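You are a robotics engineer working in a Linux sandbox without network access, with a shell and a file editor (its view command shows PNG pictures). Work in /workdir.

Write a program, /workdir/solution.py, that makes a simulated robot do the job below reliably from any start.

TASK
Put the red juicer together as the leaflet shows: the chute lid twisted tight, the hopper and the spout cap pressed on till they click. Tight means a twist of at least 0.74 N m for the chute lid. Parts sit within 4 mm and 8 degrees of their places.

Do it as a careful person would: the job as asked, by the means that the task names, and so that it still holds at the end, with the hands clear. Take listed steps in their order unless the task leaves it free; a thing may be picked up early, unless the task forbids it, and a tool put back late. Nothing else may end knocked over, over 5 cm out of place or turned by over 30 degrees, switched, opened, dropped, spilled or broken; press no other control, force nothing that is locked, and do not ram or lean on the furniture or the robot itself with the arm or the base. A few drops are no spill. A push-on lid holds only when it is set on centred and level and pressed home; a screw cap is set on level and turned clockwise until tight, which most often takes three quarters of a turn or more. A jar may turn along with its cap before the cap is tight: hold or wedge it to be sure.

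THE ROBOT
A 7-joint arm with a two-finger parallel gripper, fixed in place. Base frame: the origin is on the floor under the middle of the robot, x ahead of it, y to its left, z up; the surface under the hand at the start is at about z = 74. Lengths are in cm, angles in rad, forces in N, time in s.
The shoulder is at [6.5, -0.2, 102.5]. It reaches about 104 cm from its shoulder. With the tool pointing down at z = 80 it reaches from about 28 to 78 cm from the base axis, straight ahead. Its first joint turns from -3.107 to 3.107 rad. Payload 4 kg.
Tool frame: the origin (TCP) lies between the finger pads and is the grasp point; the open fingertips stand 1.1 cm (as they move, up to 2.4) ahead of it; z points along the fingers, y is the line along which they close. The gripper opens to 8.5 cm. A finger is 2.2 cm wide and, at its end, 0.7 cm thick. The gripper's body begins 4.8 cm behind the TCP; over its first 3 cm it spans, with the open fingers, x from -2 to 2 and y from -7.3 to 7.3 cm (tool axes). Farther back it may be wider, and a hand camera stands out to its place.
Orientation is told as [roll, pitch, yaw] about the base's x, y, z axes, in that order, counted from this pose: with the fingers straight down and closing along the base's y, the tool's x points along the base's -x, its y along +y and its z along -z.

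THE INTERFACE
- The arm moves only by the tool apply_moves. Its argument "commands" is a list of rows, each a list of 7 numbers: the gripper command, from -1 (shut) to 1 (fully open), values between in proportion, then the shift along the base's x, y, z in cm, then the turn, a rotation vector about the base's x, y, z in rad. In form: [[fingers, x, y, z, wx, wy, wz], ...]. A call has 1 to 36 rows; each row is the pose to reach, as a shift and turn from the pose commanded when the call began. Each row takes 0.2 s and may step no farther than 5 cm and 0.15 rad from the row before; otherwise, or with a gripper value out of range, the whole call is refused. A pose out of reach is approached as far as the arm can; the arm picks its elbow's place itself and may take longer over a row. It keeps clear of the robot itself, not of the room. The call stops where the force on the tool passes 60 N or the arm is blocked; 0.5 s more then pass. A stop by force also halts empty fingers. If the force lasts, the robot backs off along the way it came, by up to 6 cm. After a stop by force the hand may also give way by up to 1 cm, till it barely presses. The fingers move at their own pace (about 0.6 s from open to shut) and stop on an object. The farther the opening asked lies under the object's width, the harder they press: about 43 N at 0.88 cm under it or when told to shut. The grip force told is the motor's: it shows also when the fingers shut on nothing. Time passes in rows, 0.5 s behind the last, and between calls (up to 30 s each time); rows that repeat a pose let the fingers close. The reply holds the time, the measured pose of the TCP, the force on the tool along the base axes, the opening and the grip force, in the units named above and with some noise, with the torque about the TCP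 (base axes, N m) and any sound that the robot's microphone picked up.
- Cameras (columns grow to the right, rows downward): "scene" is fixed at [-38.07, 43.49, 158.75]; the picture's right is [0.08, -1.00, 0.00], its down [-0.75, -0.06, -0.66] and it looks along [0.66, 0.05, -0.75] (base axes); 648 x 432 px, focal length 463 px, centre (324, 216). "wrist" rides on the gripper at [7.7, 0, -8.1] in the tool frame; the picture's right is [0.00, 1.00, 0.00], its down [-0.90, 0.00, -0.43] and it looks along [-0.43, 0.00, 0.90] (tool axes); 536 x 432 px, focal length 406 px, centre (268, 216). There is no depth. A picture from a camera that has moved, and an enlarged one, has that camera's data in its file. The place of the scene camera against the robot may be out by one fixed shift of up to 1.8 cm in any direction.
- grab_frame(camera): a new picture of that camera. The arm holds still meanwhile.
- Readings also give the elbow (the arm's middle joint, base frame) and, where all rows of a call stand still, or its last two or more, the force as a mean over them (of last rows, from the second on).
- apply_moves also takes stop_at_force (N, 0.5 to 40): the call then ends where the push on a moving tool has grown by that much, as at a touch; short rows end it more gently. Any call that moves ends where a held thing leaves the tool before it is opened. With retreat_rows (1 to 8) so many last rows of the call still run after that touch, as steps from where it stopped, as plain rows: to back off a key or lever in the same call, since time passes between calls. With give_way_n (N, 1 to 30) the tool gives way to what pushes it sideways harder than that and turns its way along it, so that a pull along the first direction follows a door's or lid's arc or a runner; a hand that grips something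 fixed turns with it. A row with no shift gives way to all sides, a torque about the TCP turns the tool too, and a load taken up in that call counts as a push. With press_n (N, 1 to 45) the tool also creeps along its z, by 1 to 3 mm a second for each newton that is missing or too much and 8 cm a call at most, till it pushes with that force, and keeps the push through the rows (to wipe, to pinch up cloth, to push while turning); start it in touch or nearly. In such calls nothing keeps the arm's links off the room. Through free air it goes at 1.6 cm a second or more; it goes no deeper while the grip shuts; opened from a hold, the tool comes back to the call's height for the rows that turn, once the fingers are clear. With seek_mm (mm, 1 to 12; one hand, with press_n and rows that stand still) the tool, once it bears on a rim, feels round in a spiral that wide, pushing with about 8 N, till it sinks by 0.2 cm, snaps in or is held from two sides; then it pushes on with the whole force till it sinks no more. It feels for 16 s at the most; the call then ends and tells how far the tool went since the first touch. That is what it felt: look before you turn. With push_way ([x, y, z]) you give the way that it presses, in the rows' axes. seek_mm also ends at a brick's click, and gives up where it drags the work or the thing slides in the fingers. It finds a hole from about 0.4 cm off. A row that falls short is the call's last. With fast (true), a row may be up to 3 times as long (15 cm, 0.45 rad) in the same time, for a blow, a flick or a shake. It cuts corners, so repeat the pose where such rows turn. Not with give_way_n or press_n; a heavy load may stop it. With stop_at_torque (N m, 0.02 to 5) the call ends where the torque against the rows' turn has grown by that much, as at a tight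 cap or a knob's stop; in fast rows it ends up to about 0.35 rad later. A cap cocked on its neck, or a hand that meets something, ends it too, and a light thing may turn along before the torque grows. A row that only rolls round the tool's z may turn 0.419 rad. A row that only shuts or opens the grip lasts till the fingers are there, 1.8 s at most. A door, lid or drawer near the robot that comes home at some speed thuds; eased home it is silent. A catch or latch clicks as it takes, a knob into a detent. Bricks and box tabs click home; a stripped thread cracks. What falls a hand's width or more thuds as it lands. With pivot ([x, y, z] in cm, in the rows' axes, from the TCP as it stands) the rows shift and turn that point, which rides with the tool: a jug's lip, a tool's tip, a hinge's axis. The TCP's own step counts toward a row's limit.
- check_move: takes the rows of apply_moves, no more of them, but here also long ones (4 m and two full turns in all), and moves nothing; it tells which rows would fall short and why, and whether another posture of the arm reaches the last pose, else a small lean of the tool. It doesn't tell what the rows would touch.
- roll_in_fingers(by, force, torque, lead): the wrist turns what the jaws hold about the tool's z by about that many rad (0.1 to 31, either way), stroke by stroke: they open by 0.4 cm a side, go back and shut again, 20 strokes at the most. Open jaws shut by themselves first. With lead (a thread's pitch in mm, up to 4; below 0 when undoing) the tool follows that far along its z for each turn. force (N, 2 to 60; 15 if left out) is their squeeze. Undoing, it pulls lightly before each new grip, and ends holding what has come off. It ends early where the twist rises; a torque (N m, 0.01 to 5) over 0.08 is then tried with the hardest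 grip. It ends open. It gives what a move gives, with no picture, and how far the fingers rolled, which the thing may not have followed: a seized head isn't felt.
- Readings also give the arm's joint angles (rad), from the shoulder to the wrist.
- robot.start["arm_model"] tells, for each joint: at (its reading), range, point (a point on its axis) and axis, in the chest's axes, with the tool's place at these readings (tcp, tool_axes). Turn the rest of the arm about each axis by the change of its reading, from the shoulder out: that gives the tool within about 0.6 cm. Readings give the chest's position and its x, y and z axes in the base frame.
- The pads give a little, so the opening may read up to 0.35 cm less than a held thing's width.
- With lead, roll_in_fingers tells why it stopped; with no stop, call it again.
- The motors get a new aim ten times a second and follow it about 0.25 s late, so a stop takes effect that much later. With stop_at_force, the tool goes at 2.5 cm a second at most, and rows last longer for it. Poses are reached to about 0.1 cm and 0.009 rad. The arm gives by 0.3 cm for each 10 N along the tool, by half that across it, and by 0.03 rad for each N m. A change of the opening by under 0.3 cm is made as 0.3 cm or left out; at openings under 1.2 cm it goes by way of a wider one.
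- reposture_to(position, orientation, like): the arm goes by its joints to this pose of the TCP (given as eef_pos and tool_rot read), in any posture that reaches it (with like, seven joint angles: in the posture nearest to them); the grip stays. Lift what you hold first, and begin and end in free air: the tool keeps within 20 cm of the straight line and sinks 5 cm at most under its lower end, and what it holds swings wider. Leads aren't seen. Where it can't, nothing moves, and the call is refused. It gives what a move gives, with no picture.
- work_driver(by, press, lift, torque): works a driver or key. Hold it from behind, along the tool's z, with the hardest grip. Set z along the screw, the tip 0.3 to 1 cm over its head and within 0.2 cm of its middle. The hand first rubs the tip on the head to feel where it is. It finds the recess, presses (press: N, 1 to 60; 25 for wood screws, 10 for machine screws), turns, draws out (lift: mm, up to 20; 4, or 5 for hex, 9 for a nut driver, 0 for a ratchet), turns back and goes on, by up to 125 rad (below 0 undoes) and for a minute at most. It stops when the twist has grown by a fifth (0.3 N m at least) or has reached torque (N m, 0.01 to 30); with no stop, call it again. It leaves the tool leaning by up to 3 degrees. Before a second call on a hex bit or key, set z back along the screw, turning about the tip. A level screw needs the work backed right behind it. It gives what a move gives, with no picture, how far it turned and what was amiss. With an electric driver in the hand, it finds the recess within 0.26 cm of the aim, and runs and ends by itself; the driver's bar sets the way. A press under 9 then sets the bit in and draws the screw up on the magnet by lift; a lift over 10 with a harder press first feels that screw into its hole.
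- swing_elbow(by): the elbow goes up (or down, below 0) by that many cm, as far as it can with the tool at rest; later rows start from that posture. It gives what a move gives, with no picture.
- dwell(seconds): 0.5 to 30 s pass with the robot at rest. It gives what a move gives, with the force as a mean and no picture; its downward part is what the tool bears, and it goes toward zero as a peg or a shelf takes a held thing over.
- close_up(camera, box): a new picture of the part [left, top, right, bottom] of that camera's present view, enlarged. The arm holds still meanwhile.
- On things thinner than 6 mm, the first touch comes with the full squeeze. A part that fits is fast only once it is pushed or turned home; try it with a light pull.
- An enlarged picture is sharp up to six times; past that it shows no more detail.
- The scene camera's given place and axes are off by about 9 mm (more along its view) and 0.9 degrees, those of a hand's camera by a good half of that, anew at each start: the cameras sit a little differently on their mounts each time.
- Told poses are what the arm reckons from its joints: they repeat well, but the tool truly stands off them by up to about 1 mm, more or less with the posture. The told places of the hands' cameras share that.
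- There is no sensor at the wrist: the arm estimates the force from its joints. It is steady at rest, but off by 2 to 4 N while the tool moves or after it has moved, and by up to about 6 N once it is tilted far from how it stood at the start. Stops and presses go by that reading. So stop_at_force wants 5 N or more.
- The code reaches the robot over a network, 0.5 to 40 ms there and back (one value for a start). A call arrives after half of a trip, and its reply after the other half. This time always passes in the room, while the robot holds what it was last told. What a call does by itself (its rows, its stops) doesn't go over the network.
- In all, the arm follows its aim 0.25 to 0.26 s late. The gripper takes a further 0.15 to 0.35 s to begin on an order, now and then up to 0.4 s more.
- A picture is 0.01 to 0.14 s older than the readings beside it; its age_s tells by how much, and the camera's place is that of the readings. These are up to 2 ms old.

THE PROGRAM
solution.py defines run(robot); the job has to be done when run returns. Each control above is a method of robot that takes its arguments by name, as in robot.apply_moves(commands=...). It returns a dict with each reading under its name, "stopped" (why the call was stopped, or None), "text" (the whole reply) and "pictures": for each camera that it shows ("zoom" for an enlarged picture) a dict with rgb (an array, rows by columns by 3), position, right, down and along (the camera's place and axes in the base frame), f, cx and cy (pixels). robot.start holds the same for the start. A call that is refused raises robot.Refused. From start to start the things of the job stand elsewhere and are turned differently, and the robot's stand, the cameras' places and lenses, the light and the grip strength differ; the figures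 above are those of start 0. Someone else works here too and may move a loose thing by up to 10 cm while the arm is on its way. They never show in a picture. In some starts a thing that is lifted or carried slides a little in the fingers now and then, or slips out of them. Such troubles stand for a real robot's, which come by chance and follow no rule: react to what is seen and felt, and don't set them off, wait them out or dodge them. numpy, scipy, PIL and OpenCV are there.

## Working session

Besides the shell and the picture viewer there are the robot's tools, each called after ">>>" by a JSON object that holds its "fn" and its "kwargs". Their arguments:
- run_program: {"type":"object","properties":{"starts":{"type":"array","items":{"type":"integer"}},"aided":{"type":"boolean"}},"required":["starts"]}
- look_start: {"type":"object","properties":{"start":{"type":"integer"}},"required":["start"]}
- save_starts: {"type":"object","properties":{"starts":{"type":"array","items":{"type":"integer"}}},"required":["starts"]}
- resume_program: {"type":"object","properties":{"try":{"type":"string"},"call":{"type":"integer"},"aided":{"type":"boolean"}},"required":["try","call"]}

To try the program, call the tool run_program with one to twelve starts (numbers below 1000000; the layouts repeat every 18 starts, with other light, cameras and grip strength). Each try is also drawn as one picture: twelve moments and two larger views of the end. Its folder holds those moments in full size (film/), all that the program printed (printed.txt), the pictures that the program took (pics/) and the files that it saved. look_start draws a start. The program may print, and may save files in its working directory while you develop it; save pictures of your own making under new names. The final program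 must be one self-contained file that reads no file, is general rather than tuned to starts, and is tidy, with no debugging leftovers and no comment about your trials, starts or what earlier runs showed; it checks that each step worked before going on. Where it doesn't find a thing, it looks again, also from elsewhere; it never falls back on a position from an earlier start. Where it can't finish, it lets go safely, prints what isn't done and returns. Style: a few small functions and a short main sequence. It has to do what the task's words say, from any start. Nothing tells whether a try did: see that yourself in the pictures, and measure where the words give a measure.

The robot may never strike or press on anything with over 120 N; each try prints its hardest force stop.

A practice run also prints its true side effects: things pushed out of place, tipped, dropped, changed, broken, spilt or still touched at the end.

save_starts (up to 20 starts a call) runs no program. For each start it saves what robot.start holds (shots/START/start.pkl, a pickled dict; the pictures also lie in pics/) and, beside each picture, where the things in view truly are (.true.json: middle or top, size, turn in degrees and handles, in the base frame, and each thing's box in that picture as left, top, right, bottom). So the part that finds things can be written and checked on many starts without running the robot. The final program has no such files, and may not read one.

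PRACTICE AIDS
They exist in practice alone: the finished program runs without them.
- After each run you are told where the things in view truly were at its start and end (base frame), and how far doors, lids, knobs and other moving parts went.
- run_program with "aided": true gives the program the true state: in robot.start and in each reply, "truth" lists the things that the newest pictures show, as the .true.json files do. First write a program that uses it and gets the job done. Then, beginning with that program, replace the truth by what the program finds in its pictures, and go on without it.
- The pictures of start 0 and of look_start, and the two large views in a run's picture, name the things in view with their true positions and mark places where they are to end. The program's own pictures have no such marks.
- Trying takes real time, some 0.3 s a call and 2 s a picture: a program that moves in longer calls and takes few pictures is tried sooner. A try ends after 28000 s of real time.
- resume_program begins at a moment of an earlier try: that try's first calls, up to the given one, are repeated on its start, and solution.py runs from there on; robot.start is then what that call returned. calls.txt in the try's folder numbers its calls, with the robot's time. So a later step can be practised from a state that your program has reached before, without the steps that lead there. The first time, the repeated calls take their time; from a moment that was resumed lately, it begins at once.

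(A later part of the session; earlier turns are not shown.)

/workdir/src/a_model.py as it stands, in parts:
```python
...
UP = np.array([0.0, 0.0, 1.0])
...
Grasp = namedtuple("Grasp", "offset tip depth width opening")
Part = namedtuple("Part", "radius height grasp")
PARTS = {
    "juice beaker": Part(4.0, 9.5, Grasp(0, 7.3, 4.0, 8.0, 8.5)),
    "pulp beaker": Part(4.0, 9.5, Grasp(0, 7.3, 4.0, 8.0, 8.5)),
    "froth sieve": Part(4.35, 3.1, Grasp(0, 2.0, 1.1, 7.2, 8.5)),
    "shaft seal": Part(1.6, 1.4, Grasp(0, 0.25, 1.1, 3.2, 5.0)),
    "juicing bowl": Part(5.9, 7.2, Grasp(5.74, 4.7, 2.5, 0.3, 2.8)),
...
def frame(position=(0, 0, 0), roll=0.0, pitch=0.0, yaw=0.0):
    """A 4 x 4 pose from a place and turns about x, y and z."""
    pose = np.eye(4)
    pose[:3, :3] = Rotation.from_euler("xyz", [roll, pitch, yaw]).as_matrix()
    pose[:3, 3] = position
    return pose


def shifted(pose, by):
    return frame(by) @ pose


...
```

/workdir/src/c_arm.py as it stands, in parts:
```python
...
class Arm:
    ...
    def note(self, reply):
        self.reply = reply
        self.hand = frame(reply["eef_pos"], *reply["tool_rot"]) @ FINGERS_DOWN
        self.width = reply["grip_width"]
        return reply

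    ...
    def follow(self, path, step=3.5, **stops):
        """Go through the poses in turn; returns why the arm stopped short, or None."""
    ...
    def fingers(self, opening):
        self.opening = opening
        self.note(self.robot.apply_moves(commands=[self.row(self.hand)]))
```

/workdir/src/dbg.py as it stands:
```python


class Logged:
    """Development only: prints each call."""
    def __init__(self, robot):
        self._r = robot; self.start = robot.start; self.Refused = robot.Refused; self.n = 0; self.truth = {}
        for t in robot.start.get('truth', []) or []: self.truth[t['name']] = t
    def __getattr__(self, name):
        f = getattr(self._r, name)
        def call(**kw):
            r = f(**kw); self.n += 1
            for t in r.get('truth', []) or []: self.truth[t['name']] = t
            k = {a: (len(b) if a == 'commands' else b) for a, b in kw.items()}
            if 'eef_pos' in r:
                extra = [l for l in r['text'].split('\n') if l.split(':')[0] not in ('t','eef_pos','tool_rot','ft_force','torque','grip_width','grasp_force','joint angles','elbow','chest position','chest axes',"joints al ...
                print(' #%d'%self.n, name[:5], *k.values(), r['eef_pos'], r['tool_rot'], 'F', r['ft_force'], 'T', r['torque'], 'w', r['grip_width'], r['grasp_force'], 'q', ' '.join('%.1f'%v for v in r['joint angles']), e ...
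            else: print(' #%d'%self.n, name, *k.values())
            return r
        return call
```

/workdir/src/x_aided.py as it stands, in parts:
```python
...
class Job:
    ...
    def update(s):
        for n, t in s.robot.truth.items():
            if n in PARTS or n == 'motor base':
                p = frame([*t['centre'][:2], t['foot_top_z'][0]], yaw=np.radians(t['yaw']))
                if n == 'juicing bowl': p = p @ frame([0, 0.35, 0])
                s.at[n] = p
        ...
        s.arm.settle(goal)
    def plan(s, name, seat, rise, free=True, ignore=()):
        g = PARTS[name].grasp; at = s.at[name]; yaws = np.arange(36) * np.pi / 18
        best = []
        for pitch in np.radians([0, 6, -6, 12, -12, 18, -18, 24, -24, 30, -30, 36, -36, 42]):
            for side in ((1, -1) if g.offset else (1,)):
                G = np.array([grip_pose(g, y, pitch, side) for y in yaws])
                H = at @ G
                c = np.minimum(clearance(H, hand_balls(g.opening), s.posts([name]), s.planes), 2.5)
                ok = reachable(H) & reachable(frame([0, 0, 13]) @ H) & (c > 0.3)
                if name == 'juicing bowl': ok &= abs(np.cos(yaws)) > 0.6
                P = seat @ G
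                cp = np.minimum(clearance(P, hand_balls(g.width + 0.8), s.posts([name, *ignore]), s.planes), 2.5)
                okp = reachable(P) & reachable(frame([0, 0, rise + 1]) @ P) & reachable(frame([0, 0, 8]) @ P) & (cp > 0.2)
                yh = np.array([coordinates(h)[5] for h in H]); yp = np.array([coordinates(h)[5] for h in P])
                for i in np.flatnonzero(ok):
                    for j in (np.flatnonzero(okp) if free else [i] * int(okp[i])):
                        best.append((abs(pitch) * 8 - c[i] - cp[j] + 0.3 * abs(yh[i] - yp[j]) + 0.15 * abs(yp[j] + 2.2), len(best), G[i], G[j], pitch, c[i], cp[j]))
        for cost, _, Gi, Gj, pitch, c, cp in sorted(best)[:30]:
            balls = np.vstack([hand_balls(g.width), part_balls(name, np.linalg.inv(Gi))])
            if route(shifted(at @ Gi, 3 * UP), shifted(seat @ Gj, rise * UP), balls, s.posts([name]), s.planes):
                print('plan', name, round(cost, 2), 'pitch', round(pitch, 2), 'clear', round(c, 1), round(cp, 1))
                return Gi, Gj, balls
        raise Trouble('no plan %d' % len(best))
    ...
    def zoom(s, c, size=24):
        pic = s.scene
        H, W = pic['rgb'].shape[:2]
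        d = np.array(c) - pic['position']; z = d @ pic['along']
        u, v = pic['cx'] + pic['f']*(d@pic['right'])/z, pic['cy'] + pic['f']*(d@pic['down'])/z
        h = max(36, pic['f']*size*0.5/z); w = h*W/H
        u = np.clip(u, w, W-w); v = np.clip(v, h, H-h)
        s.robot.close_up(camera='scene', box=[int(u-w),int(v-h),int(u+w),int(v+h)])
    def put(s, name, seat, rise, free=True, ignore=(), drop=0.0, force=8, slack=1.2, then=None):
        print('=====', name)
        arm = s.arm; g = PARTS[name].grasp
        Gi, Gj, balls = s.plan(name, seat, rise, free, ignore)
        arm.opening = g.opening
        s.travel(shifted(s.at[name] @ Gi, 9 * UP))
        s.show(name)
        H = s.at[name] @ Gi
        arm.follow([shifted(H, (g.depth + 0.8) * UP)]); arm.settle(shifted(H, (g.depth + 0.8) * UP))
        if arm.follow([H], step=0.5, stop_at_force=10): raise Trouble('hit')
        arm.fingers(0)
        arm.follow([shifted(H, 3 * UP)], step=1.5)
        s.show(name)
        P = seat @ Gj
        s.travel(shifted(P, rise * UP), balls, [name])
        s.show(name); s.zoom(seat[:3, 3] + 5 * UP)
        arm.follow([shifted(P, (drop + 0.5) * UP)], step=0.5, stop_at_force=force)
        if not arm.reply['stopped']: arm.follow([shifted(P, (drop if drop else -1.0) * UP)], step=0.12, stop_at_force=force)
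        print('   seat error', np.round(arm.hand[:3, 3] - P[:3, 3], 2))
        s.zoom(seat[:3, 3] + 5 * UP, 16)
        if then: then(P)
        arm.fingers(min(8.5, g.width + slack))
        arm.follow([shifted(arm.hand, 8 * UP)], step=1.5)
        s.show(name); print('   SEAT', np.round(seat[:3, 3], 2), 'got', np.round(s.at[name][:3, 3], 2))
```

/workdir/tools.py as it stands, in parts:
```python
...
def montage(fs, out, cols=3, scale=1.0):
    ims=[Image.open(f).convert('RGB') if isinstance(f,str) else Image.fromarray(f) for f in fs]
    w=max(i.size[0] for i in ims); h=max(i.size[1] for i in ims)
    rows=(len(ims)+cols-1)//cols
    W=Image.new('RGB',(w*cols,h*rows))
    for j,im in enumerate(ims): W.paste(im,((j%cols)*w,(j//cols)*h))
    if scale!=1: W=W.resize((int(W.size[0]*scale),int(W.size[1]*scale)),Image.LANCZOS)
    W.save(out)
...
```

```bash
cd /workdir; python -c "
from tools import *
montage(sorted(glob.glob('runs/006_start2/pics/*zoom.png'))[:12],'pics/m.png',3,0.8)
montage(sorted(glob.glob('runs/011_start0/pics/*zoom.png'))[:6],'pics/m2.png',3,0.8)
"; cat runs/012_start0/printed.txt | cut -c1-300 | tail -42
```

```text
{'name': 'juicing bowl', 'centre': [-1.1, 66.8, 77.7], 'size': [23.2, 12.1, 7.2], 'yaw': 44.0, 'tilt': 2, 'foot_top_z': [73.8, 81.6]} {'name': 'spout cap', 'centre': [-8.7, 59.8, 78.0], 'size': [2.4, 2.4, 2.1], 'yaw': -153.0, 'tilt': 0, 'foot_top_z': [77.0, 79.1]}
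 #19 apply 8 8 [0, 0, -1] [-8.73, 59.76, 79.44] [0.005, -0.002, -0.768] F [0.1, -2.6, 7.8] T [0.05, -0.02, 0.18] w 2.31 43.1 q 1.9 1.0 0.1 1.2 -0.1 1.0 0.6 ['mean force: [-0.04, -2.63, 7.21]']
   err [-0.15 -0.   -0.21]
{'name': 'juicing bowl', 'centre': [-1.1, 66.8, 77.8], 'size': [23.2, 12.1, 7.2], 'yaw': 44.0, 'tilt': 3, 'foot_top_z': [73.7, 82.0]} {'name': 'spout cap', 'centre': [-8.7, 59.8, 77.9], 'size': [2.4, 2.4, 2.1], 'yaw': -153.0, 'tilt': 0, 'foot_top_z': [76.8, 79.0]}
 #20 apply 8 10 [0, 0, -1] [-8.73, 59.77, 79.42] [0.005, 0.0, -0.766] F [-0.4, -3.4, 9.6] T [0.03, 0.0, 0.15] w 2.31 43.2 q 1.9 1.0 0.1 1.2 -0.1 1.0 0.6 ['mean force: [-0.32, -3.3, 9.45]']
   err [-0.15  0.01 -0.23]
{'name': 'juicing bowl', 'centre': [-1.1, 66.8, 77.8], 'size': [23.2, 12.1, 7.2], 'yaw': 44.0, 'tilt': 3, 'foot_top_z': [73.7, 82.0]} {'name': 'spout cap', 'centre': [-8.7, 59.8, 77.9], 'size': [2.4, 2.4, 2.1], 'yaw': -153.0, 'tilt': 0, 'foot_top_z': [76.8, 78.9]}
 #21 apply 8 12 [0, 0, -1] [-8.76, 59.79, 79.36] [0.012, 0.0, -0.768] F [-0.5, -4.8, 12.2] T [0.15, -0.2, 0.17] w 2.31 42.5 q 1.9 1.0 0.1 1.2 -0.1 1.0 0.6 ['mean force: [-0.59, -4.46, 11.42]', 'heard: snap']
   err [-0.18  0.03 -0.29]
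{'name': 'juicing bowl', 'centre': [-1.1, 66.8, 77.8], 'size': [23.2, 12.1, 7.2], 'yaw': 43.0, 'tilt': 3, 'foot_top_z': [73.7, 82.0]} {'name': 'spout cap', 'centre': [-8.8, 59.8, 77.8], 'size': [2.4, 2.4, 2.1], 'yaw': -153.0, 'tilt': 1, 'foot_top_z': [76.7, 78.9]}
 #22 apply 8 14 [0, 0, -1] [-8.77, 59.82, 79.36] [0.012, 0.0, -0.768] F [-0.5, -5.1, 13.7] T [0.13, -0.17, 0.15] w 2.31 42.3 q 1.9 1.0 0.1 1.2 -0.1 1.0 0.6 ['mean force: [-0.45, -5.24, 13.51]']
   err [-0.19  0.06 -0.29]
{'name': 'juicing bowl', 'centre': [-1.1, 66.8, 77.8], 'size': [23.2, 12.1, 7.2], 'yaw': 43.0, 'tilt': 3, 'foot_top_z': [73.7, 82.0]} {'name': 'spout cap', 'centre': [-8.8, 59.8, 77.8], 'size': [2.4, 2.4, 2.1], 'yaw': -153.0, 'tilt': 1, 'foot_top_z': [76.7, 78.9]}
 #23 apply 8 17 [0, 0, -1] [-8.77, 59.84, 79.34] [0.012, 0.0, -0.768] F [-0.2, -6.3, 16.8] T [0.07, -0.19, 0.15] w 2.31 43.1 q 1.9 1.0 0.1 1.2 -0.1 1.0 0.6 ['mean force: [-0.18, -6.42, 16.57]']
   err [-0.19  0.08 -0.31]
{'name': 'juicing bowl', 'centre': [-1.1, 66.8, 77.8], 'size': [23.2, 12.1, 7.2], 'yaw': 43.0, 'tilt': 3, 'foot_top_z': [73.7, 82.0]} {'name': 'spout cap', 'centre': [-8.8, 59.9, 77.8], 'size': [2.4, 2.4, 2.1], 'yaw': -153.0, 'tilt': 1, 'foot_top_z': [76.7, 78.9]}
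 #24 apply 8 20 [0, 0, -1] [-8.78, 59.85, 79.33] [0.012, 0.001, -0.768] F [0.1, -6.6, 20.7] T [0.04, -0.22, 0.14] w 2.31 43.0 q 1.9 1.0 0.1 1.2 -0.1 1.0 0.6 ['mean force: [-0.04, -6.3, 19.58]']
   err [-0.2   0.09 -0.32]
{'name': 'juicing bowl', 'centre': [-1.0, 66.8, 77.8], 'size': [23.2, 12.1, 7.2], 'yaw': 43.0, 'tilt': 3, 'foot_top_z': [73.7, 82.0]} {'name': 'spout cap', 'centre': [-8.8, 59.9, 77.8], 'size': [2.4, 2.4, 2.1], 'yaw': -153.0, 'tilt': 1, 'foot_top_z': [76.7, 78.9]}
 #25 apply 8 25 [0, 0, -1] [-8.8, 59.88, 79.33] [0.012, 0.001, -0.768] F [0.4, -7.9, 23.7] T [0.0, -0.19, 0.14] w 2.31 42.9 q 1.9 1.0 0.1 1.2 -0.1 1.0 0.6 ['mean force: [0.42, -8.07, 24.26]']
   err [-0.22  0.12 -0.32]
{'name': 'juicing bowl', 'centre': [-1.0, 66.8, 77.8], 'size': [23.2, 12.1, 7.2], 'yaw': 43.0, 'tilt': 3, 'foot_top_z': [73.7, 82.0]} {'name': 'spout cap', 'centre': [-8.8, 59.9, 77.8], 'size': [2.4, 2.4, 2.1], 'yaw': -153.0, 'tilt': 1, 'foot_top_z': [76.7, 78.9]}
 #26 apply 8 30 [0, 0, -1] [-8.85, 59.95, 79.33] [0.014, 0.007, -0.766] F [-0.2, -8.7, 28.9] T [0.02, -0.16, 0.13] w 2.31 42.0 q 1.9 1.0 0.1 1.2 -0.1 1.0 0.6 ['mean force: [0.31, -9.37, 28.88]']
   err [-0.27  0.19 -0.32]
{'name': 'juicing bowl', 'centre': [-1.1, 66.8, 77.9], 'size': [23.2, 12.1, 7.2], 'yaw': 42.0, 'tilt': 3, 'foot_top_z': [73.6, 82.1]} {'name': 'spout cap', 'centre': [-8.9, 60.0, 77.8], 'size': [2.4, 2.4, 2.1], 'yaw': -153.0, 'tilt': 1, 'foot_top_z': [76.7, 78.9]}
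 #27 apply 1 [-8.84, 59.88, 79.42] [0.012, 0.007, -0.766] F [1.3, -0.1, 1.7] T [0.03, 0.07, 0.0] w 3.6 0.0 q 1.9 1.0 0.1 1.2 -0.1 1.0 0.6 ['mean force: [1.43, 0.04, 2.2]']
 #28 apply 6 [-8.63, 59.8, 85.56] [0.007, 0.002, -0.766] F [0.9, 1.1, 1.6] T [-0.25, -0.02, -0.24] w 3.6 0.1 q 1.9 0.9 0.1 1.1 -0.1 1.2 0.6 
 #29 grab_frame wrist
   TRUE {'name': 'spout cap', 'centre': [-8.8, 59.9, 78.1], 'size': [2.4, 2.4, 2.1], 'yaw': -152.0, 'tilt': 0, 'foot_top_z': [77.0, 79.1]}
   SEAT [-8.58 59.76 77.  ] got [-8.8 59.9 77. ]
Traceback (most recent call last):
  File "solution.py", line 338, in run
    arm.opening=g.opening; j.travel(shifted(H,6*UP)); arm.follow([H],step=1); arm.fingers(0); arm.follow([shifted(H,8*UP)])
                           ~~~~~~~~^^^^^^^^^^^^^^^^^
  File "solution.py", line 261, in travel
    if path is None: raise Trouble('no route')
                     ^^^^^^^^^^^^^^^^^^^^^^^^^
<run_path>.Trouble: no route
```

View /workdir/pics/m.png

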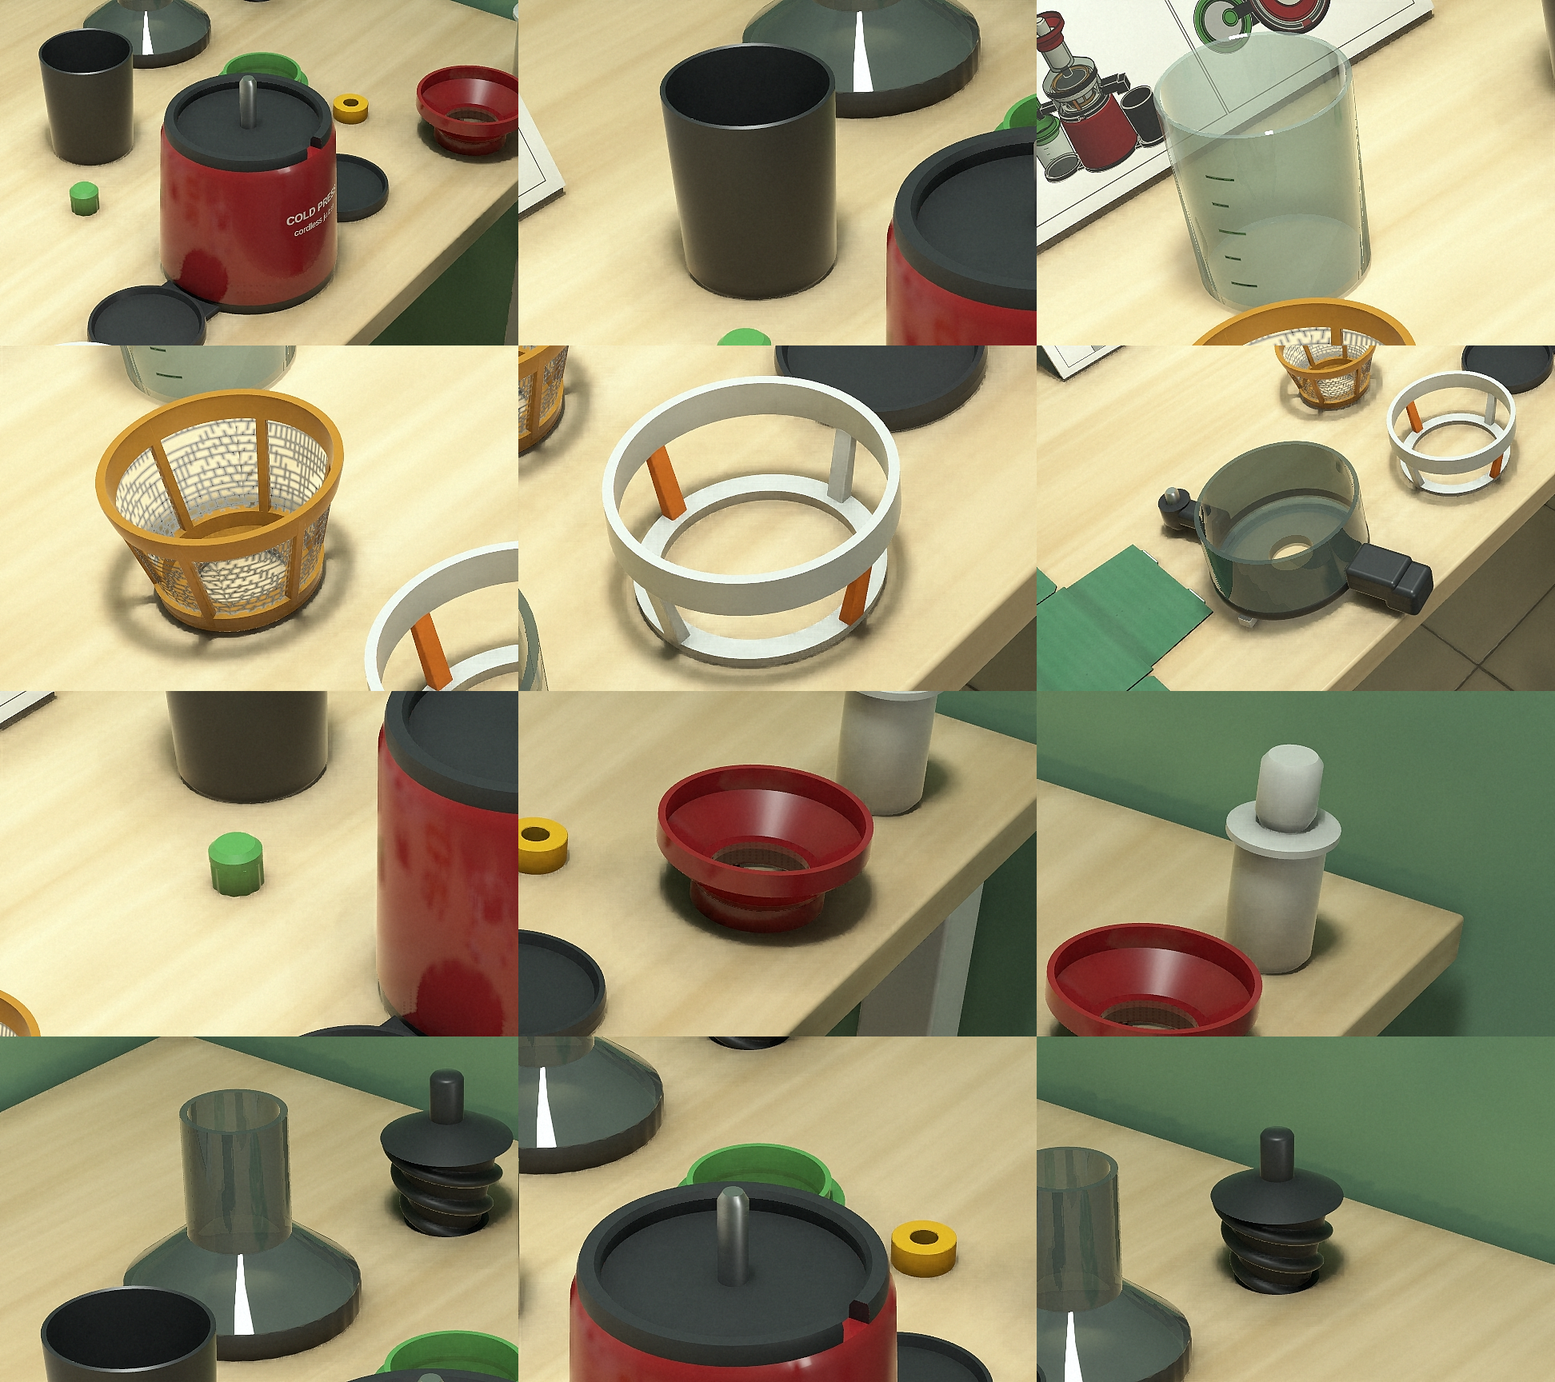

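View /workdir/pics/m2.png

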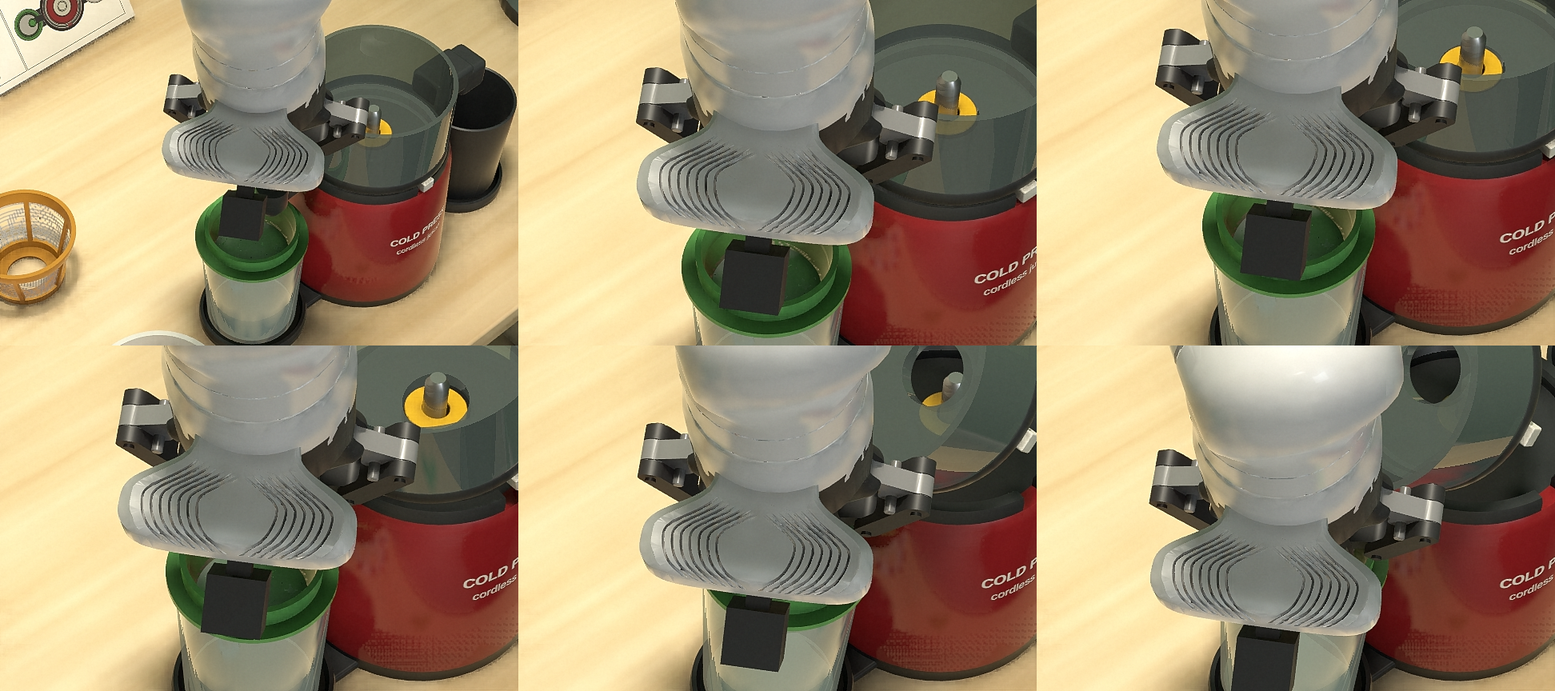

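```bash
cd /workdir; python - <<'E'
import re
s=open('src/x_aided.py').read()
s=s.replace("def plan(s, name, seat, rise, free=True, ignore=()):","def plan(s, name, seat, rise, free=True, ignore=(), only=None):")
s=s.replace("                yh = np.array(","                if only: okp &= only(yaws)\n                yh = np.array(")
s=s.replace("slack=1.2, then=None):","slack=1.2, then=None, only=None, grip=0, release=True):")
s=s.replace("s.plan(name, seat, rise, free, ignore)","s.plan(name, seat, rise, free, ignore, only)")
s=s.replace("        arm.fingers(0)\n","        arm.fingers(grip)\n")
s=s.replace("        if then: then(P)\n","        if then: then(P)\n        if not release: return P\n")
open('src/x_aided.py','w').write(s)
E
cat > src/y.py <<'E'


def run(robot):
    robot = Logged(robot)
    j = Job(robot); arm = j.arm
    on = lambda n, x, z: j.at[n] @ frame([x, 0, z])
    ex = j.at['motor base'][:3, 0]
    P = j.put('spout cap', on('juicing bowl', -10.4, 3.0), 2.5, force=5, ignore=['juicing bowl'], only=lambda y: abs(np.cos(y)) < 0.1, release=False, drop=0.3)
    def tell():
        robot.grab_frame(camera='wrist'); j.update(); T = robot.truth
        e = arm.hand[:3,3]-P[:3,3]; F = np.array(arm.reply['ft_force'])
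        print('   err in %.2f z %.2f  H %.1f V %.1f' % (e@ex, e[2], -F@ex, F[2]), T['juicing bowl'], T['spout cap'], T['motor base'])
    tell()
    g = -1.0
    for k in range(14):
        d = ex * 0.08
        arm.note(robot.apply_moves(commands=[[g, *d, 0, 0, 0]] * 2)); 
        F = np.array(arm.reply['ft_force'])
        if -F@ex > 8: break
    tell()
    for k in range(16):
        F = np.array(arm.reply['ft_force'])
        d = ex * np.clip((max(8, 0.8*F[2]) + F@ex) * 0.015, -0.05, 0.08) - 0.08 * UP
        arm.note(robot.apply_moves(commands=[[g, *d, 0, 0, 0]] * 2))
        if k % 2 or 'snap' in arm.reply['text']: tell()
        if 'snap' in arm.reply['text'] or arm.hand[2,3]-P[2,3] < -0.8: break
    j.zoom(j.at['juicing bowl'][:3,3], 24)
    arm.fingers(3.6)
    arm.follow([shifted(arm.hand, 8 * UP)], step=1.5)
    tell(); j.zoom(j.at['juicing bowl'][:3,3], 24)
E
cat > build.sh <<'E'
cat src/a_model.py src/b_plan.py src/c_arm.py src/dbg.py src/x_aided.py src/y.py > solution.py
E
sh build.sh
```

```text
(no output)
```

>>> {"fn": "resume_program", "kwargs": {"try": "010_start0", "call": 101, "aided": true}}

```text
start 0: the program ran to its end; ended at 165 s after 58 calls; force stops 0; side effects: none; picture: runs/013_start0/film.png
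truly, at the start (base frame, cm): motor base middle [26.0, 39.8, 82.2], turned -45.0 degrees; juice beaker middle [33.7, 56.2, 78.8], turned 15.0 degrees; pulp beaker middle [41.1, 43.9, 78.8], turned 143.0 degrees; froth sieve middle [66.6, 34.0, 75.5], turned 1.0 degrees; shaft seal middle [51.3, 39.3, 74.7], turned 144.0 degrees; juicing bowl middle [-1.1, 67.0, 77.6], turned 46.0 degrees; wiper cage middle [6.6, 54.3, 76.5], turned -40.0 degrees; cone strainer middle [19.6, 67.2, 76.8], turned -54.0 degrees; screw auger middle [52.7, 50.5, 78.4], turned 134.0 degrees; food pusher middle [45.8, 10.6, 79.6], turned -17.0 degrees; spout cap middle [12.7, 38.8, 75.0], turned -153.0 degrees; chute lid middle [59.2, 20.0, 79.6], turned -125.0 degrees; feed hopper middle [39.1, 19.0, 76.2], turned 48.0 degrees
truly, at the end (base frame, cm): motor base middle [26.0, 39.8, 82.2], turned -45.0 degrees; juice beaker middle [17.7, 48.2, 79.4], turned 14.0 degrees; pulp beaker middle [34.3, 31.5, 79.4], turned 145.0 degrees; froth sieve middle [17.7, 48.3, 84.1], turned 3.0 degrees; shaft seal middle [26.0, 39.8, 87.2], turned 142.0 degrees; juicing bowl middle [25.9, 39.6, 90.1], turned -44.0 degrees; wiper cage middle [6.6, 54.3, 76.5], turned -40.0 degrees; cone strainer middle [19.6, 67.2, 76.8], turned -54.0 degrees; screw auger middle [52.7, 50.5, 78.4], turned 134.0 degrees; food pusher middle [45.8, 10.6, 79.6], turned -17.0 degrees; spout cap middle [18.6, 47.0, 90.6], turned -125.0 degrees; chute lid middle [59.2, 20.0, 79.6], turned -125.0 degrees; feed hopper middle [39.1, 19.0, 76.2], turned 48.0 degrees
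truly, parts that move: green tray right inner wall turns from 90 (shut) to 0 (open) degrees: -0 at the start, -0 to -0 on the way, -0 at the end
: [86.5, 93.7]} {'name': 'spout cap', 'centre': [18.7, 47.0, 90.7], 'size': [2.4, 2.4, 2.1], 'yaw': -125.0, 'tilt': 1, 'foot_top_z': [89.6, 91.7]} {'name': 'motor base', 'centre': [26.0, 39.8, 82.2], 'size': [32.2, 14.0, 16.5], 'yaw': -45.0, 'tilt': 0, 'foot_top_z': [74.0, 90.5]}
 #49 apply 2 [18.44, 46.69, 92.39] [0.012, -0.22, 0.805] F [-6.5, 4.4, 10.1] T [-0.05, 0.14, -0.07] w 2.37 42.5 q 1.2 0.4 -0.3 1.8 0.3 0.8 2.3 
 #50 apply 2 [18.44, 46.69, 92.39] [0.012, -0.22, 0.805] F [-6.5, 4.3, 10.1] T [-0.01, 0.13, -0.07] w 2.37 42.9 q 1.2 0.4 -0.3 1.8 0.3 0.8 2.3 
 #51 grab_frame wrist
   err in 0.18 z 0.07  H 7.6 V 10.1 {'name': 'juicing bowl', 'centre': [25.9, 39.6, 90.1], 'size': [23.2, 12.1, 7.2], 'yaw': -45.0, 'tilt': 0, 'foot_top_z': [86.5, 93.7]} {'name': 'spout cap', 'centre': [18.7, 47.0, 90.6], 'size': [2.4, 2.4, 2.1], 'yaw': -125.0, 'tilt': 1, 'foot_top_z': [89.6, 91.7]} {'name': 'motor base', 'centre': [26.0, 39.8, 82.2], 'size': [32.2, 14.0, 16.5], 'yaw': -45.0, 'tilt': 0, 'foot_top_z': [74.0, 90.5]}
 #52 apply 2 [18.4, 46.73, 92.28] [0.009, -0.218, 0.805] F [-7.1, 5.5, 10.5] T [-0.11, 0.08, -0.08] w 2.37 42.7 q 1.2 0.4 -0.3 1.8 0.3 0.8 2.3 ['heard: snap']
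 #53 grab_frame wrist
   err in 0.12 z -0.04  H 8.9 V 10.5 {'name': 'juicing bowl', 'centre': [25.9, 39.6, 90.1], 'size': [23.2, 12.1, 7.2], 'yaw': -45.0, 'tilt': 0, 'foot_top_z': [86.5, 93.7]} {'name': 'spout cap', 'centre': [18.7, 47.0, 90.6], 'size': [2.4, 2.4, 2.1], 'yaw': -125.0, 'tilt': 1, 'foot_top_z': [89.5, 91.6]} {'name': 'motor base', 'centre': [26.0, 39.8, 82.2], 'size': [32.2, 14.0, 16.5], 'yaw': -45.0, 'tilt': 0, 'foot_top_z': [74.0, 90.5]}
 #54 close_up scene [280, 156, 453, 271]
 #55 apply 1 [18.4, 46.71, 92.3] [0.005, -0.217, 0.805] F [0.7, -0.2, 0.3] T [-0.11, 0.05, -0.07] w 3.63 0.0 q 1.2 0.4 -0.3 1.8 0.3 0.8 2.3 ['mean force: [0.34, 0.21, 0.57]']
 #56 apply 6 [18.88, 46.27, 99.62] [0.0, -0.211, 0.806] F [0.0, 0.5, 0.9] T [-0.21, -0.13, -0.39] w 3.63 0.0 q 1.1 0.4 -0.3 1.6 0.3 1.0 2.4 
 #57 grab_frame wrist
   err in 0.79 z 7.30  H 0.4 V 0.9 {'name': 'juicing bowl', 'centre': [25.9, 39.6, 90.1], 'size': [23.2, 12.1, 7.2], 'yaw': -44.0, 'tilt': 0, 'foot_top_z': [86.5, 93.7]} {'name': 'spout cap', 'centre': [18.6, 47.0, 90.6], 'size': [2.4, 2.4, 2.1], 'yaw': -125.0, 'tilt': 0, 'foot_top_z': [89.5, 91.6]} {'name': 'motor base', 'centre': [26.0, 39.8, 82.2], 'size': [32.2, 14.0, 16.5], 'yaw': -45.0, 'tilt': 0, 'foot_top_z': [74.0, 90.5]}
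 #58 close_up scene [280, 156, 453, 271]
```

```bash
cd /workdir; cat runs/013_start0/printed.txt | sed -e "s/{'name': 'motor base.*//" -e "s/'size': [^]]*], //g" | cut -c1-260 | head -70; tail -5 runs/013_start0/calls.txt | cut -c1-200
```

```text
 #1 grab_frame scene
===== spout cap
plan spout cap -2.42 pitch -0.21 clear 2.2 2.5
 #2 apply 19 [12.35, 38.68, 85.73] [-0.002, -0.215, 0.297] F [1.1, 0.7, 0.4] T [-0.26, 0.27, -0.25] w 4.2 0.1 q 1.5 0.4 -0.1 2.0 0.4 0.6 1.6 
 #3 apply 1 [12.37, 38.78, 85.87] [0.0, -0.206, 0.295] F [0.9, 0.5, 0.5] T [-0.26, 0.09, -0.25] w 4.2 0.0 q 1.5 0.4 -0.1 2.0 0.4 0.6 1.6 
 #4 apply 1 [12.39, 38.68, 85.84] [0.0, -0.206, 0.295] F [0.8, 0.5, 0.6] T [-0.28, 0.05, -0.24] w 4.2 0.1 q 1.5 0.4 -0.1 2.0 0.4 0.6 1.6 
 #5 grab_frame wrist
   TRUE {'name': 'spout cap', 'centre': [12.7, 38.8, 75.0], 'yaw': -153.0, 'tilt': 0, 'foot_top_z': [74.0, 76.1]}
 #6 apply 2 [12.3, 38.69, 78.95] [-0.002, -0.215, 0.295] F [-0.9, 0.2, 1.0] T [-0.32, -0.29, 0.07] w 4.2 0.1 q 1.6 0.6 0.0 2.1 0.5 0.4 1.4 
 #7 apply 1 [12.31, 38.67, 79.09] [0.003, -0.208, 0.295] F [-0.7, 0.2, 0.7] T [-0.29, -0.15, 0.08] w 4.2 0.3 q 1.6 0.6 0.0 2.1 0.5 0.4 1.4 
 #8 apply 1 [12.34, 38.67, 78.98] [0.001, -0.206, 0.295] F [-0.6, 0.0, 0.9] T [-0.25, -0.12, 0.12] w 4.2 0.0 q 1.6 0.6 0.0 2.1 0.5 0.4 1.4 
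 #9 apply 5 10 [12.35, 38.67, 76.77] [-0.002, -0.214, 0.302] F [1.0, -0.2, 1.1] T [-0.24, 0.02, 0.05] w 4.2 0.1 q 1.6 0.6 0.0 2.1 0.5 0.4 1.4 
 #10 apply 1 [12.35, 38.67, 76.78] [-0.002, -0.214, 0.302] F [0.9, -0.3, 1.1] T [-0.21, 0.04, 0.07] w 2.37 42.4 q 1.6 0.6 0.0 2.1 0.5 0.4 1.4 ['mean force: [0.95, -0.29, 1.09]']
 #11 apply 3 [12.33, 38.7, 79.85] [0.0, -0.208, 0.3] F [0.2, -0.8, 1.1] T [-0.14, 0.05, -0.15] w 2.37 43.1 q 1.6 0.6 0.0 2.1 0.5 0.5 1.5 
 #12 grab_frame wrist
   TRUE {'name': 'spout cap', 'centre': [12.7, 38.8, 78.1], 'yaw': -154.0, 'tilt': 0, 'foot_top_z': [77.0, 79.2]}
 #13 apply 9 [18.4, 46.87, 94.83] [-0.002, -0.208, 0.801] F [-0.8, 0.2, 0.2] T [-0.17, -0.44, -0.08] w 2.37 43.4 q 1.2 0.4 -0.3 1.7 0.3 0.9 2.3 
 #14 apply 1 [18.22, 46.78, 94.85] [-0.002, -0.21, 0.801] F [-0.3, 0.4, 0.4] T [-0.16, -0.2, -0.12] w 2.37 43.1 q 1.2 0.4 -0.3 1.7 0.3 0.9 2.3 
 #15 apply 1 [18.32, 46.8, 94.73] [0.005, -0.216, 0.808] F [-0.4, 0.8, 0.9] T [-0.28, -0.22, -0.08] w 2.37 42.8 q 1.2 0.4 -0.3 1.7 0.3 0.9 2.3 
 #16 apply 1 [18.29, 46.74, 94.82] [0.003, -0.203, 0.799] F [-0.2, 0.2, -0.2] T [-0.23, -0.11, 0.04] w 2.37 42.5 q 1.2 0.4 -0.3 1.7 0.3 0.9 2.3 
 #17 grab_frame wrist
   TRUE {'name': 'spout cap', 'centre': [18.5, 47.0, 93.1], 'yaw': -125.0, 'tilt': 1, 'foot_top_z': [92.0, 94.2]}
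 #18 close_up scene [232, 148, 426, 278]
 #19 apply 4 5 [18.26, 46.83, 93.18] [-0.002, -0.209, 0.801] F [-0.1, -0.6, 1.6] T [-0.07, -0.06, 0.02] w 2.37 42.7 q 1.2 0.4 -0.3 1.7 0.3 0.8 2.3 
 #20 apply 5 5 [18.36, 46.86, 92.57] [-0.002, -0.209, 0.801] F [0.3, 0.0, 0.9] T [-0.24, 0.13, 0.07] w 2.37 42.4 q 1.2 0.4 -0.3 1.8 0.3 0.8 2.3 
   seat error [0.06 0.06 0.25]
 #21 close_up scene [264, 170, 394, 256]
 #22 grab_frame wrist
   err in 0.00 z 0.25  H -0.2 V 0.9 {'name': 'juicing bowl', 'centre': [25.8, 39.6, 90.1], 'yaw': -45.0, 'tilt': 0, 'foot_top_z': [86.5, 93.7]} {'name': 'spout cap', 'centre': [18.6, 47.1, 90.8], 'yaw': -125.0, 'tilt': 0, 'foot_top_z': [89.8, 91.9]} 
 #23 apply 2 [18.36, 46.75, 92.57] [-0.002, -0.209, 0.801] F [0.1, 0.2, 0.8] T [-0.25, 0.19, 0.07] w 2.37 42.9 q 1.2 0.4 -0.3 1.8 0.3 0.8 2.3 
 #24 apply 2 [18.42, 46.72, 92.6] [0.0, -0.211, 0.801] F [-0.9, 1.8, 0.6] T [-0.2, 0.22, 0.0] w 2.37 42.6 q 1.2 0.4 -0.3 1.8 0.3 0.8 2.3 
 #25 apply 2 [18.44, 46.72, 92.63] [0.002, -0.211, 0.801] F [-1.2, 2.1, 0.8] T [-0.15, 0.23, 0.03] w 2.37 42.7 q 1.2 0.4 -0.3 1.8 0.3 0.8 2.3 
 #26 apply 2 [18.45, 46.69, 92.69] [0.003, -0.213, 0.801] F [-1.5, 2.9, 0.9] T [-0.15, 0.28, 0.05] w 2.37 42.8 q 1.2 0.4 -0.3 1.8 0.3 0.8 2.3 
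 #27 apply 2 [18.49, 46.71, 92.69] [0.003, -0.213, 0.801] F [-2.4, 3.5, 1.1] T [-0.15, 0.24, -0.05] w 2.37 42.6 q 1.2 0.4 -0.3 1.8 0.3 0.8 2.3 
 #28 apply 2 [18.49, 46.69, 92.7] [0.005, -0.213, 0.801] F [-3.0, 4.4, 1.3] T [-0.12, 0.28, -0.03] w 2.37 42.9 q 1.2 0.4 -0.3 1.8 0.3 0.8 2.3 
 #29 apply 2 [18.46, 46.64, 92.76] [0.007, -0.214, 0.803] F [-3.5, 5.2, 1.5] T [-0.08, 0.27, -0.05] w 2.37 42.8 q 1.2 0.4 -0.3 1.8 0.3 0.8 2.3 
 #30 apply 2 [18.47, 46.64, 92.74] [0.009, -0.214, 0.803] F [-4.3, 5.7, 1.6] T [-0.02, 0.25, -0.08] w 2.37 42.7 q 1.2 0.4 -0.3 1.8 0.3 0.8 2.3 
 #31 apply 2 [18.5, 46.64, 92.81] [0.009, -0.213, 0.805] F [-5.4, 5.3, 1.6] T [-0.02, 0.28, -0.08] w 2.37 43.1 q 1.2 0.4 -0.3 1.8 0.3 0.8 2.3 
 #32 apply 2 [18.51, 46.61, 92.82] [0.011, -0.215, 0.805] F [-5.7, 6.7, 1.8] T [-0.01, 0.26, -0.15] w 2.37 42.9 q 1.2 0.4 -0.3 1.8 0.3 0.8 2.3 
 #33 grab_frame wrist
   err in 0.29 z 0.50  H 8.8 V 1.8 {'name': 'juicing bowl', 'centre': [25.9, 39.5, 90.2], 'yaw': -45.0, 'tilt': 1, 'foot_top_z': [86.3, 94.1]} {'name': 'spout cap', 'centre': [18.8, 46.9, 91.1], 'yaw': -125.0, 'tilt': 1, 'foot_top_z': [90.0, 92.2]} 
 #34 apply 2 [18.5, 46.61, 92.77] [0.012, -0.216, 0.805] F [-5.9, 7.1, 2.1] T [-0.01, 0.26, -0.13] w 2.37 42.4 q 1.2 0.4 -0.3 1.8 0.3 0.8 2.3 
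 #35 apply 2 [18.49, 46.61, 92.75] [0.012, -0.216, 0.805] F [-5.9, 7.3, 2.1] T [-0.04, 0.23, -0.13] w 2.37 42.8 q 1.2 0.4 -0.3 1.8 0.3 0.8 2.3 
 #36 grab_frame wrist
   err in 0.27 z 0.43  H 9.3 V 2.1 {'name': 'juicing bowl', 'centre': [25.9, 39.5, 90.2], 'yaw': -45.0, 'tilt': 1, 'foot_top_z': [86.3, 94.1]} {'name': 'spout cap', 'centre': [18.7, 46.9, 91.0], 'yaw': -125.0, 'tilt': 1, 'foot_top_z': [89.9, 92.1]} 
 #37 apply 2 [18.47, 46.63, 92.65] [0.012, -0.216, 0.805] F [-5.9, 7.3, 2.1] T [-0.03, 0.23, -0.14] w 2.37 42.6 q 1.2 0.4 -0.3 1.8 0.3 0.8 2.3 
 #38 apply 2 [18.44, 46.67, 92.51] [0.011, -0.215, 0.805] F [-6.2, 6.0, 1.9] T [-0.01, 0.16, -0.09] w 2.37 43.1 q 1.2 0.4 -0.3 1.8 0.3 0.8 2.3 
 #39 grab_frame wrist
   err in 0.19 z 0.19  H 8.6 V 1.9 {'name': 'juicing bowl', 'centre': [25.9, 39.5, 90.1], 'yaw': -45.0, 'tilt': 0, 'foot_top_z': [86.4, 93.8]} {'name': 'spout cap', 'centre': [18.7, 46.9, 90.8], 'yaw': -125.0, 'tilt': 1, 'foot_top_z': [89.7, 91.8]} 
 #40 apply 2 [18.45, 46.66, 92.44] [0.011, -0.215, 0.805] F [-6.3, 7.3, 2.1] T [-0.03, 0.16, -0.07] w 2.37 42.6 q 1.2 0.4 -0.3 1.8 0.3 0.8 2.3 
 #41 apply 2 [18.45, 46.68, 92.41] [0.009, -0.215, 0.805] F [-6.2, 5.6, 3.5] T [-0.03, 0.15, -0.06] w 2.37 42.9 q 1.2 0.4 -0.3 1.8 0.3 0.8 2.3 
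 #42 grab_frame wrist
   err in 0.19 z 0.09  H 8.3 V 3.5 {'name': 'juicing bowl', 'centre': [25.9, 39.6, 90.1], 'yaw': -45.0, 'tilt': 0, 'foot_top_z': [86.5, 93.7]} {'name': 'spout cap', 'centre': [18.7, 47.0, 90.7], 'yaw': -125.0, 'tilt': 1, 'foot_top_z': [89.6, 91.7]} 
 #43 apply 2 [18.45, 46.67, 92.41] [0.011, -0.216, 0.805] F [-6.2, 6.8, 3.6] T [-0.04, 0.13, -0.07] w 2.37 42.7 q 1.2 0.4 -0.3 1.8 0.3 0.8 2.3 
 #44 apply 2 [18.45, 46.68, 92.4] [0.009, -0.215, 0.805] F [-6.3, 4.8, 5.6] T [-0.07, 0.12, -0.11] w 2.37 42.7 q 1.2 0.4 -0.3 1.8 0.3 0.8 2.3 
 #45 grab_frame wrist
   err in 0.19 z 0.08  H 7.8 V 5.6 {'name': 'juicing bowl', 'centre': [25.9, 39.6, 90.1], 'yaw': -45.0, 'tilt': 0, 'foot_top_z': [86.5, 93.7]} {'name': 'spout cap', 'centre': [18.7, 47.0, 90.7], 'yaw': -125.0, 'tilt': 1, 'foot_top_z': [89.6, 91.7]} 
 #46 apply 2 [18.45, 46.67, 92.39] [0.011, -0.218, 0.805] F [-6.3, 5.6, 6.8] T [-0.01, 0.16, -0.08] w 2.37 43.1 q 1.2 0.4 -0.3 1.8 0.3 0.8 2.3 
 #47 apply 2 [18.45, 46.69, 92.39] [0.011, -0.217, 0.805] F [-6.4, 3.6, 9.0] T [-0.06, 0.16, -0.08] w 2.37 43.2 q 1.2 0.4 -0.3 1.8 0.3 0.8 2.3 
 #48 grab_frame wrist
   err in 0.19 z 0.07  H 7.1 V 9.0 {'name': 'juicing bowl', 'centre': [25.9, 39.6, 90.1], 'yaw': -45.0, 'tilt': 0, 'foot_top_z': [86.5, 93.7]} {'name': 'spout cap', 'centre': [18.7, 47.0, 90.7], 'yaw': -125.0, 'tilt': 1, 'foot_top_z': [89.6, 91.7]} 
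 #49 apply 2 [18.44, 46.69, 92.39] [0.012, -0.22, 0.805] F [-6.5, 4.4, 10.1] T [-0.05, 0.14, -0.07] w 2.37 42.5 q 1.2 0.4 -0.3 1.8 0.3 0.8 2.3 
 #50 apply 2 [18.44, 46.69, 92.39] [0.012, -0.22, 0.805] F [-6.5, 4.3, 10.1] T [-0.01, 0.13, -0.07] w 2.37 42.9 q 1.2 0.4 -0.3 1.8 0.3 0.8 2.3 
 #51 grab_frame wrist
   err in 0.18 z 0.07  H 7.6 V 10.1 {'name': 'juicing bowl', 'centre': [25.9, 39.6, 90.1], 'yaw': -45.0, 'tilt': 0, 'foot_top_z': [86.5, 93.7]} {'name': 'spout cap', 'centre': [18.7, 47.0, 90.6], 'yaw': -125.0, 'tilt': 1, 'foot_top_z': [89.6, 91.7]} 
 #52 apply 2 [18.4, 46.73, 92.28] [0.009, -0.218, 0.805] F [-7.1, 5.5, 10.5] T [-0.11, 0.08, -0.08] w 2.37 42.7 q 1.2 0.4 -0.3 1.8 0.3 0.8 2.3 ['heard: snap']
 #53 grab_frame wrist
   err in 0.12 z -0.04  H 8.9 V 10.5 {'name': 'juicing bowl', 'centre': [25.9, 39.6, 90.1], 'yaw': -45.0, 'tilt': 0, 'foot_top_z': [86.5, 93.7]} {'name': 'spout cap', 'centre': [18.7, 47.0, 90.6], 'yaw': -125.0, 'tilt': 1, 'foot_top_z': [89.5, 91.6]} 
 #54 close_up scene [280, 156, 453, 271]
 #55 apply 1 [18.4, 46.71, 92.3] [0.005, -0.217, 0.805] F [0.7, -0.2, 0.3] T [-0.11, 0.05, -0.07] w 3.63 0.0 q 1.2 0.4 -0.3 1.8 0.3 0.8 2.3 ['mean force: [0.34, 0.21, 0.57]']
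155 161.7 s close_up
156 163.7 s apply_moves
157 165.4 s apply_moves
158 165.4 s grab_frame
159 165.4 s close_up
```

```bash
cd /workdir; cat > src/y.py <<'E'


def run(robot):
    robot = Logged(robot)
    j = Job(robot); arm = j.arm
    on = lambda n, x, z: j.at[n] @ frame([x, 0, z])
    inner = ['juicing bowl', 'motor base', 'shaft seal', 'wiper cage', 'cone strainer', 'screw auger']
    PARTS['wiper cage'] = Part(5.35, 5.0, Grasp(5.15, 4.3, 0.7, 0.4, 2.4))
    PARTS['cone strainer'] = Part(4.45, 5.6, Grasp(4.26, 4.9, 0.75, 0.35, 2.2))
    j.put('wiper cage', on('juicing bowl', 0, 1.1), 7.5, ignore=inner, drop=2.0, force=6, slack=0.9)
    j.zoom(j.at['juicing bowl'][:3,3]+4*UP, 20)
    j.put('cone strainer', on('juicing bowl', 0, 1.1), 7.5, ignore=inner, drop=0.3, force=6, slack=0.5)
    j.zoom(j.at['juicing bowl'][:3,3]+4*UP, 20)
    j.put('screw auger', on('juicing bowl', 0, 1.1), 7.5, ignore=inner, force=6)
    j.zoom(j.at['juicing bowl'][:3,3]+4*UP, 20)
    j.put('chute lid', on('juicing bowl', 0, 6.2), 5.5, ignore=inner, force=6)
    j.zoom(j.at['juicing bowl'][:3,3]+4*UP, 20)
E
sh build.sh
```

```text
(no output)
```

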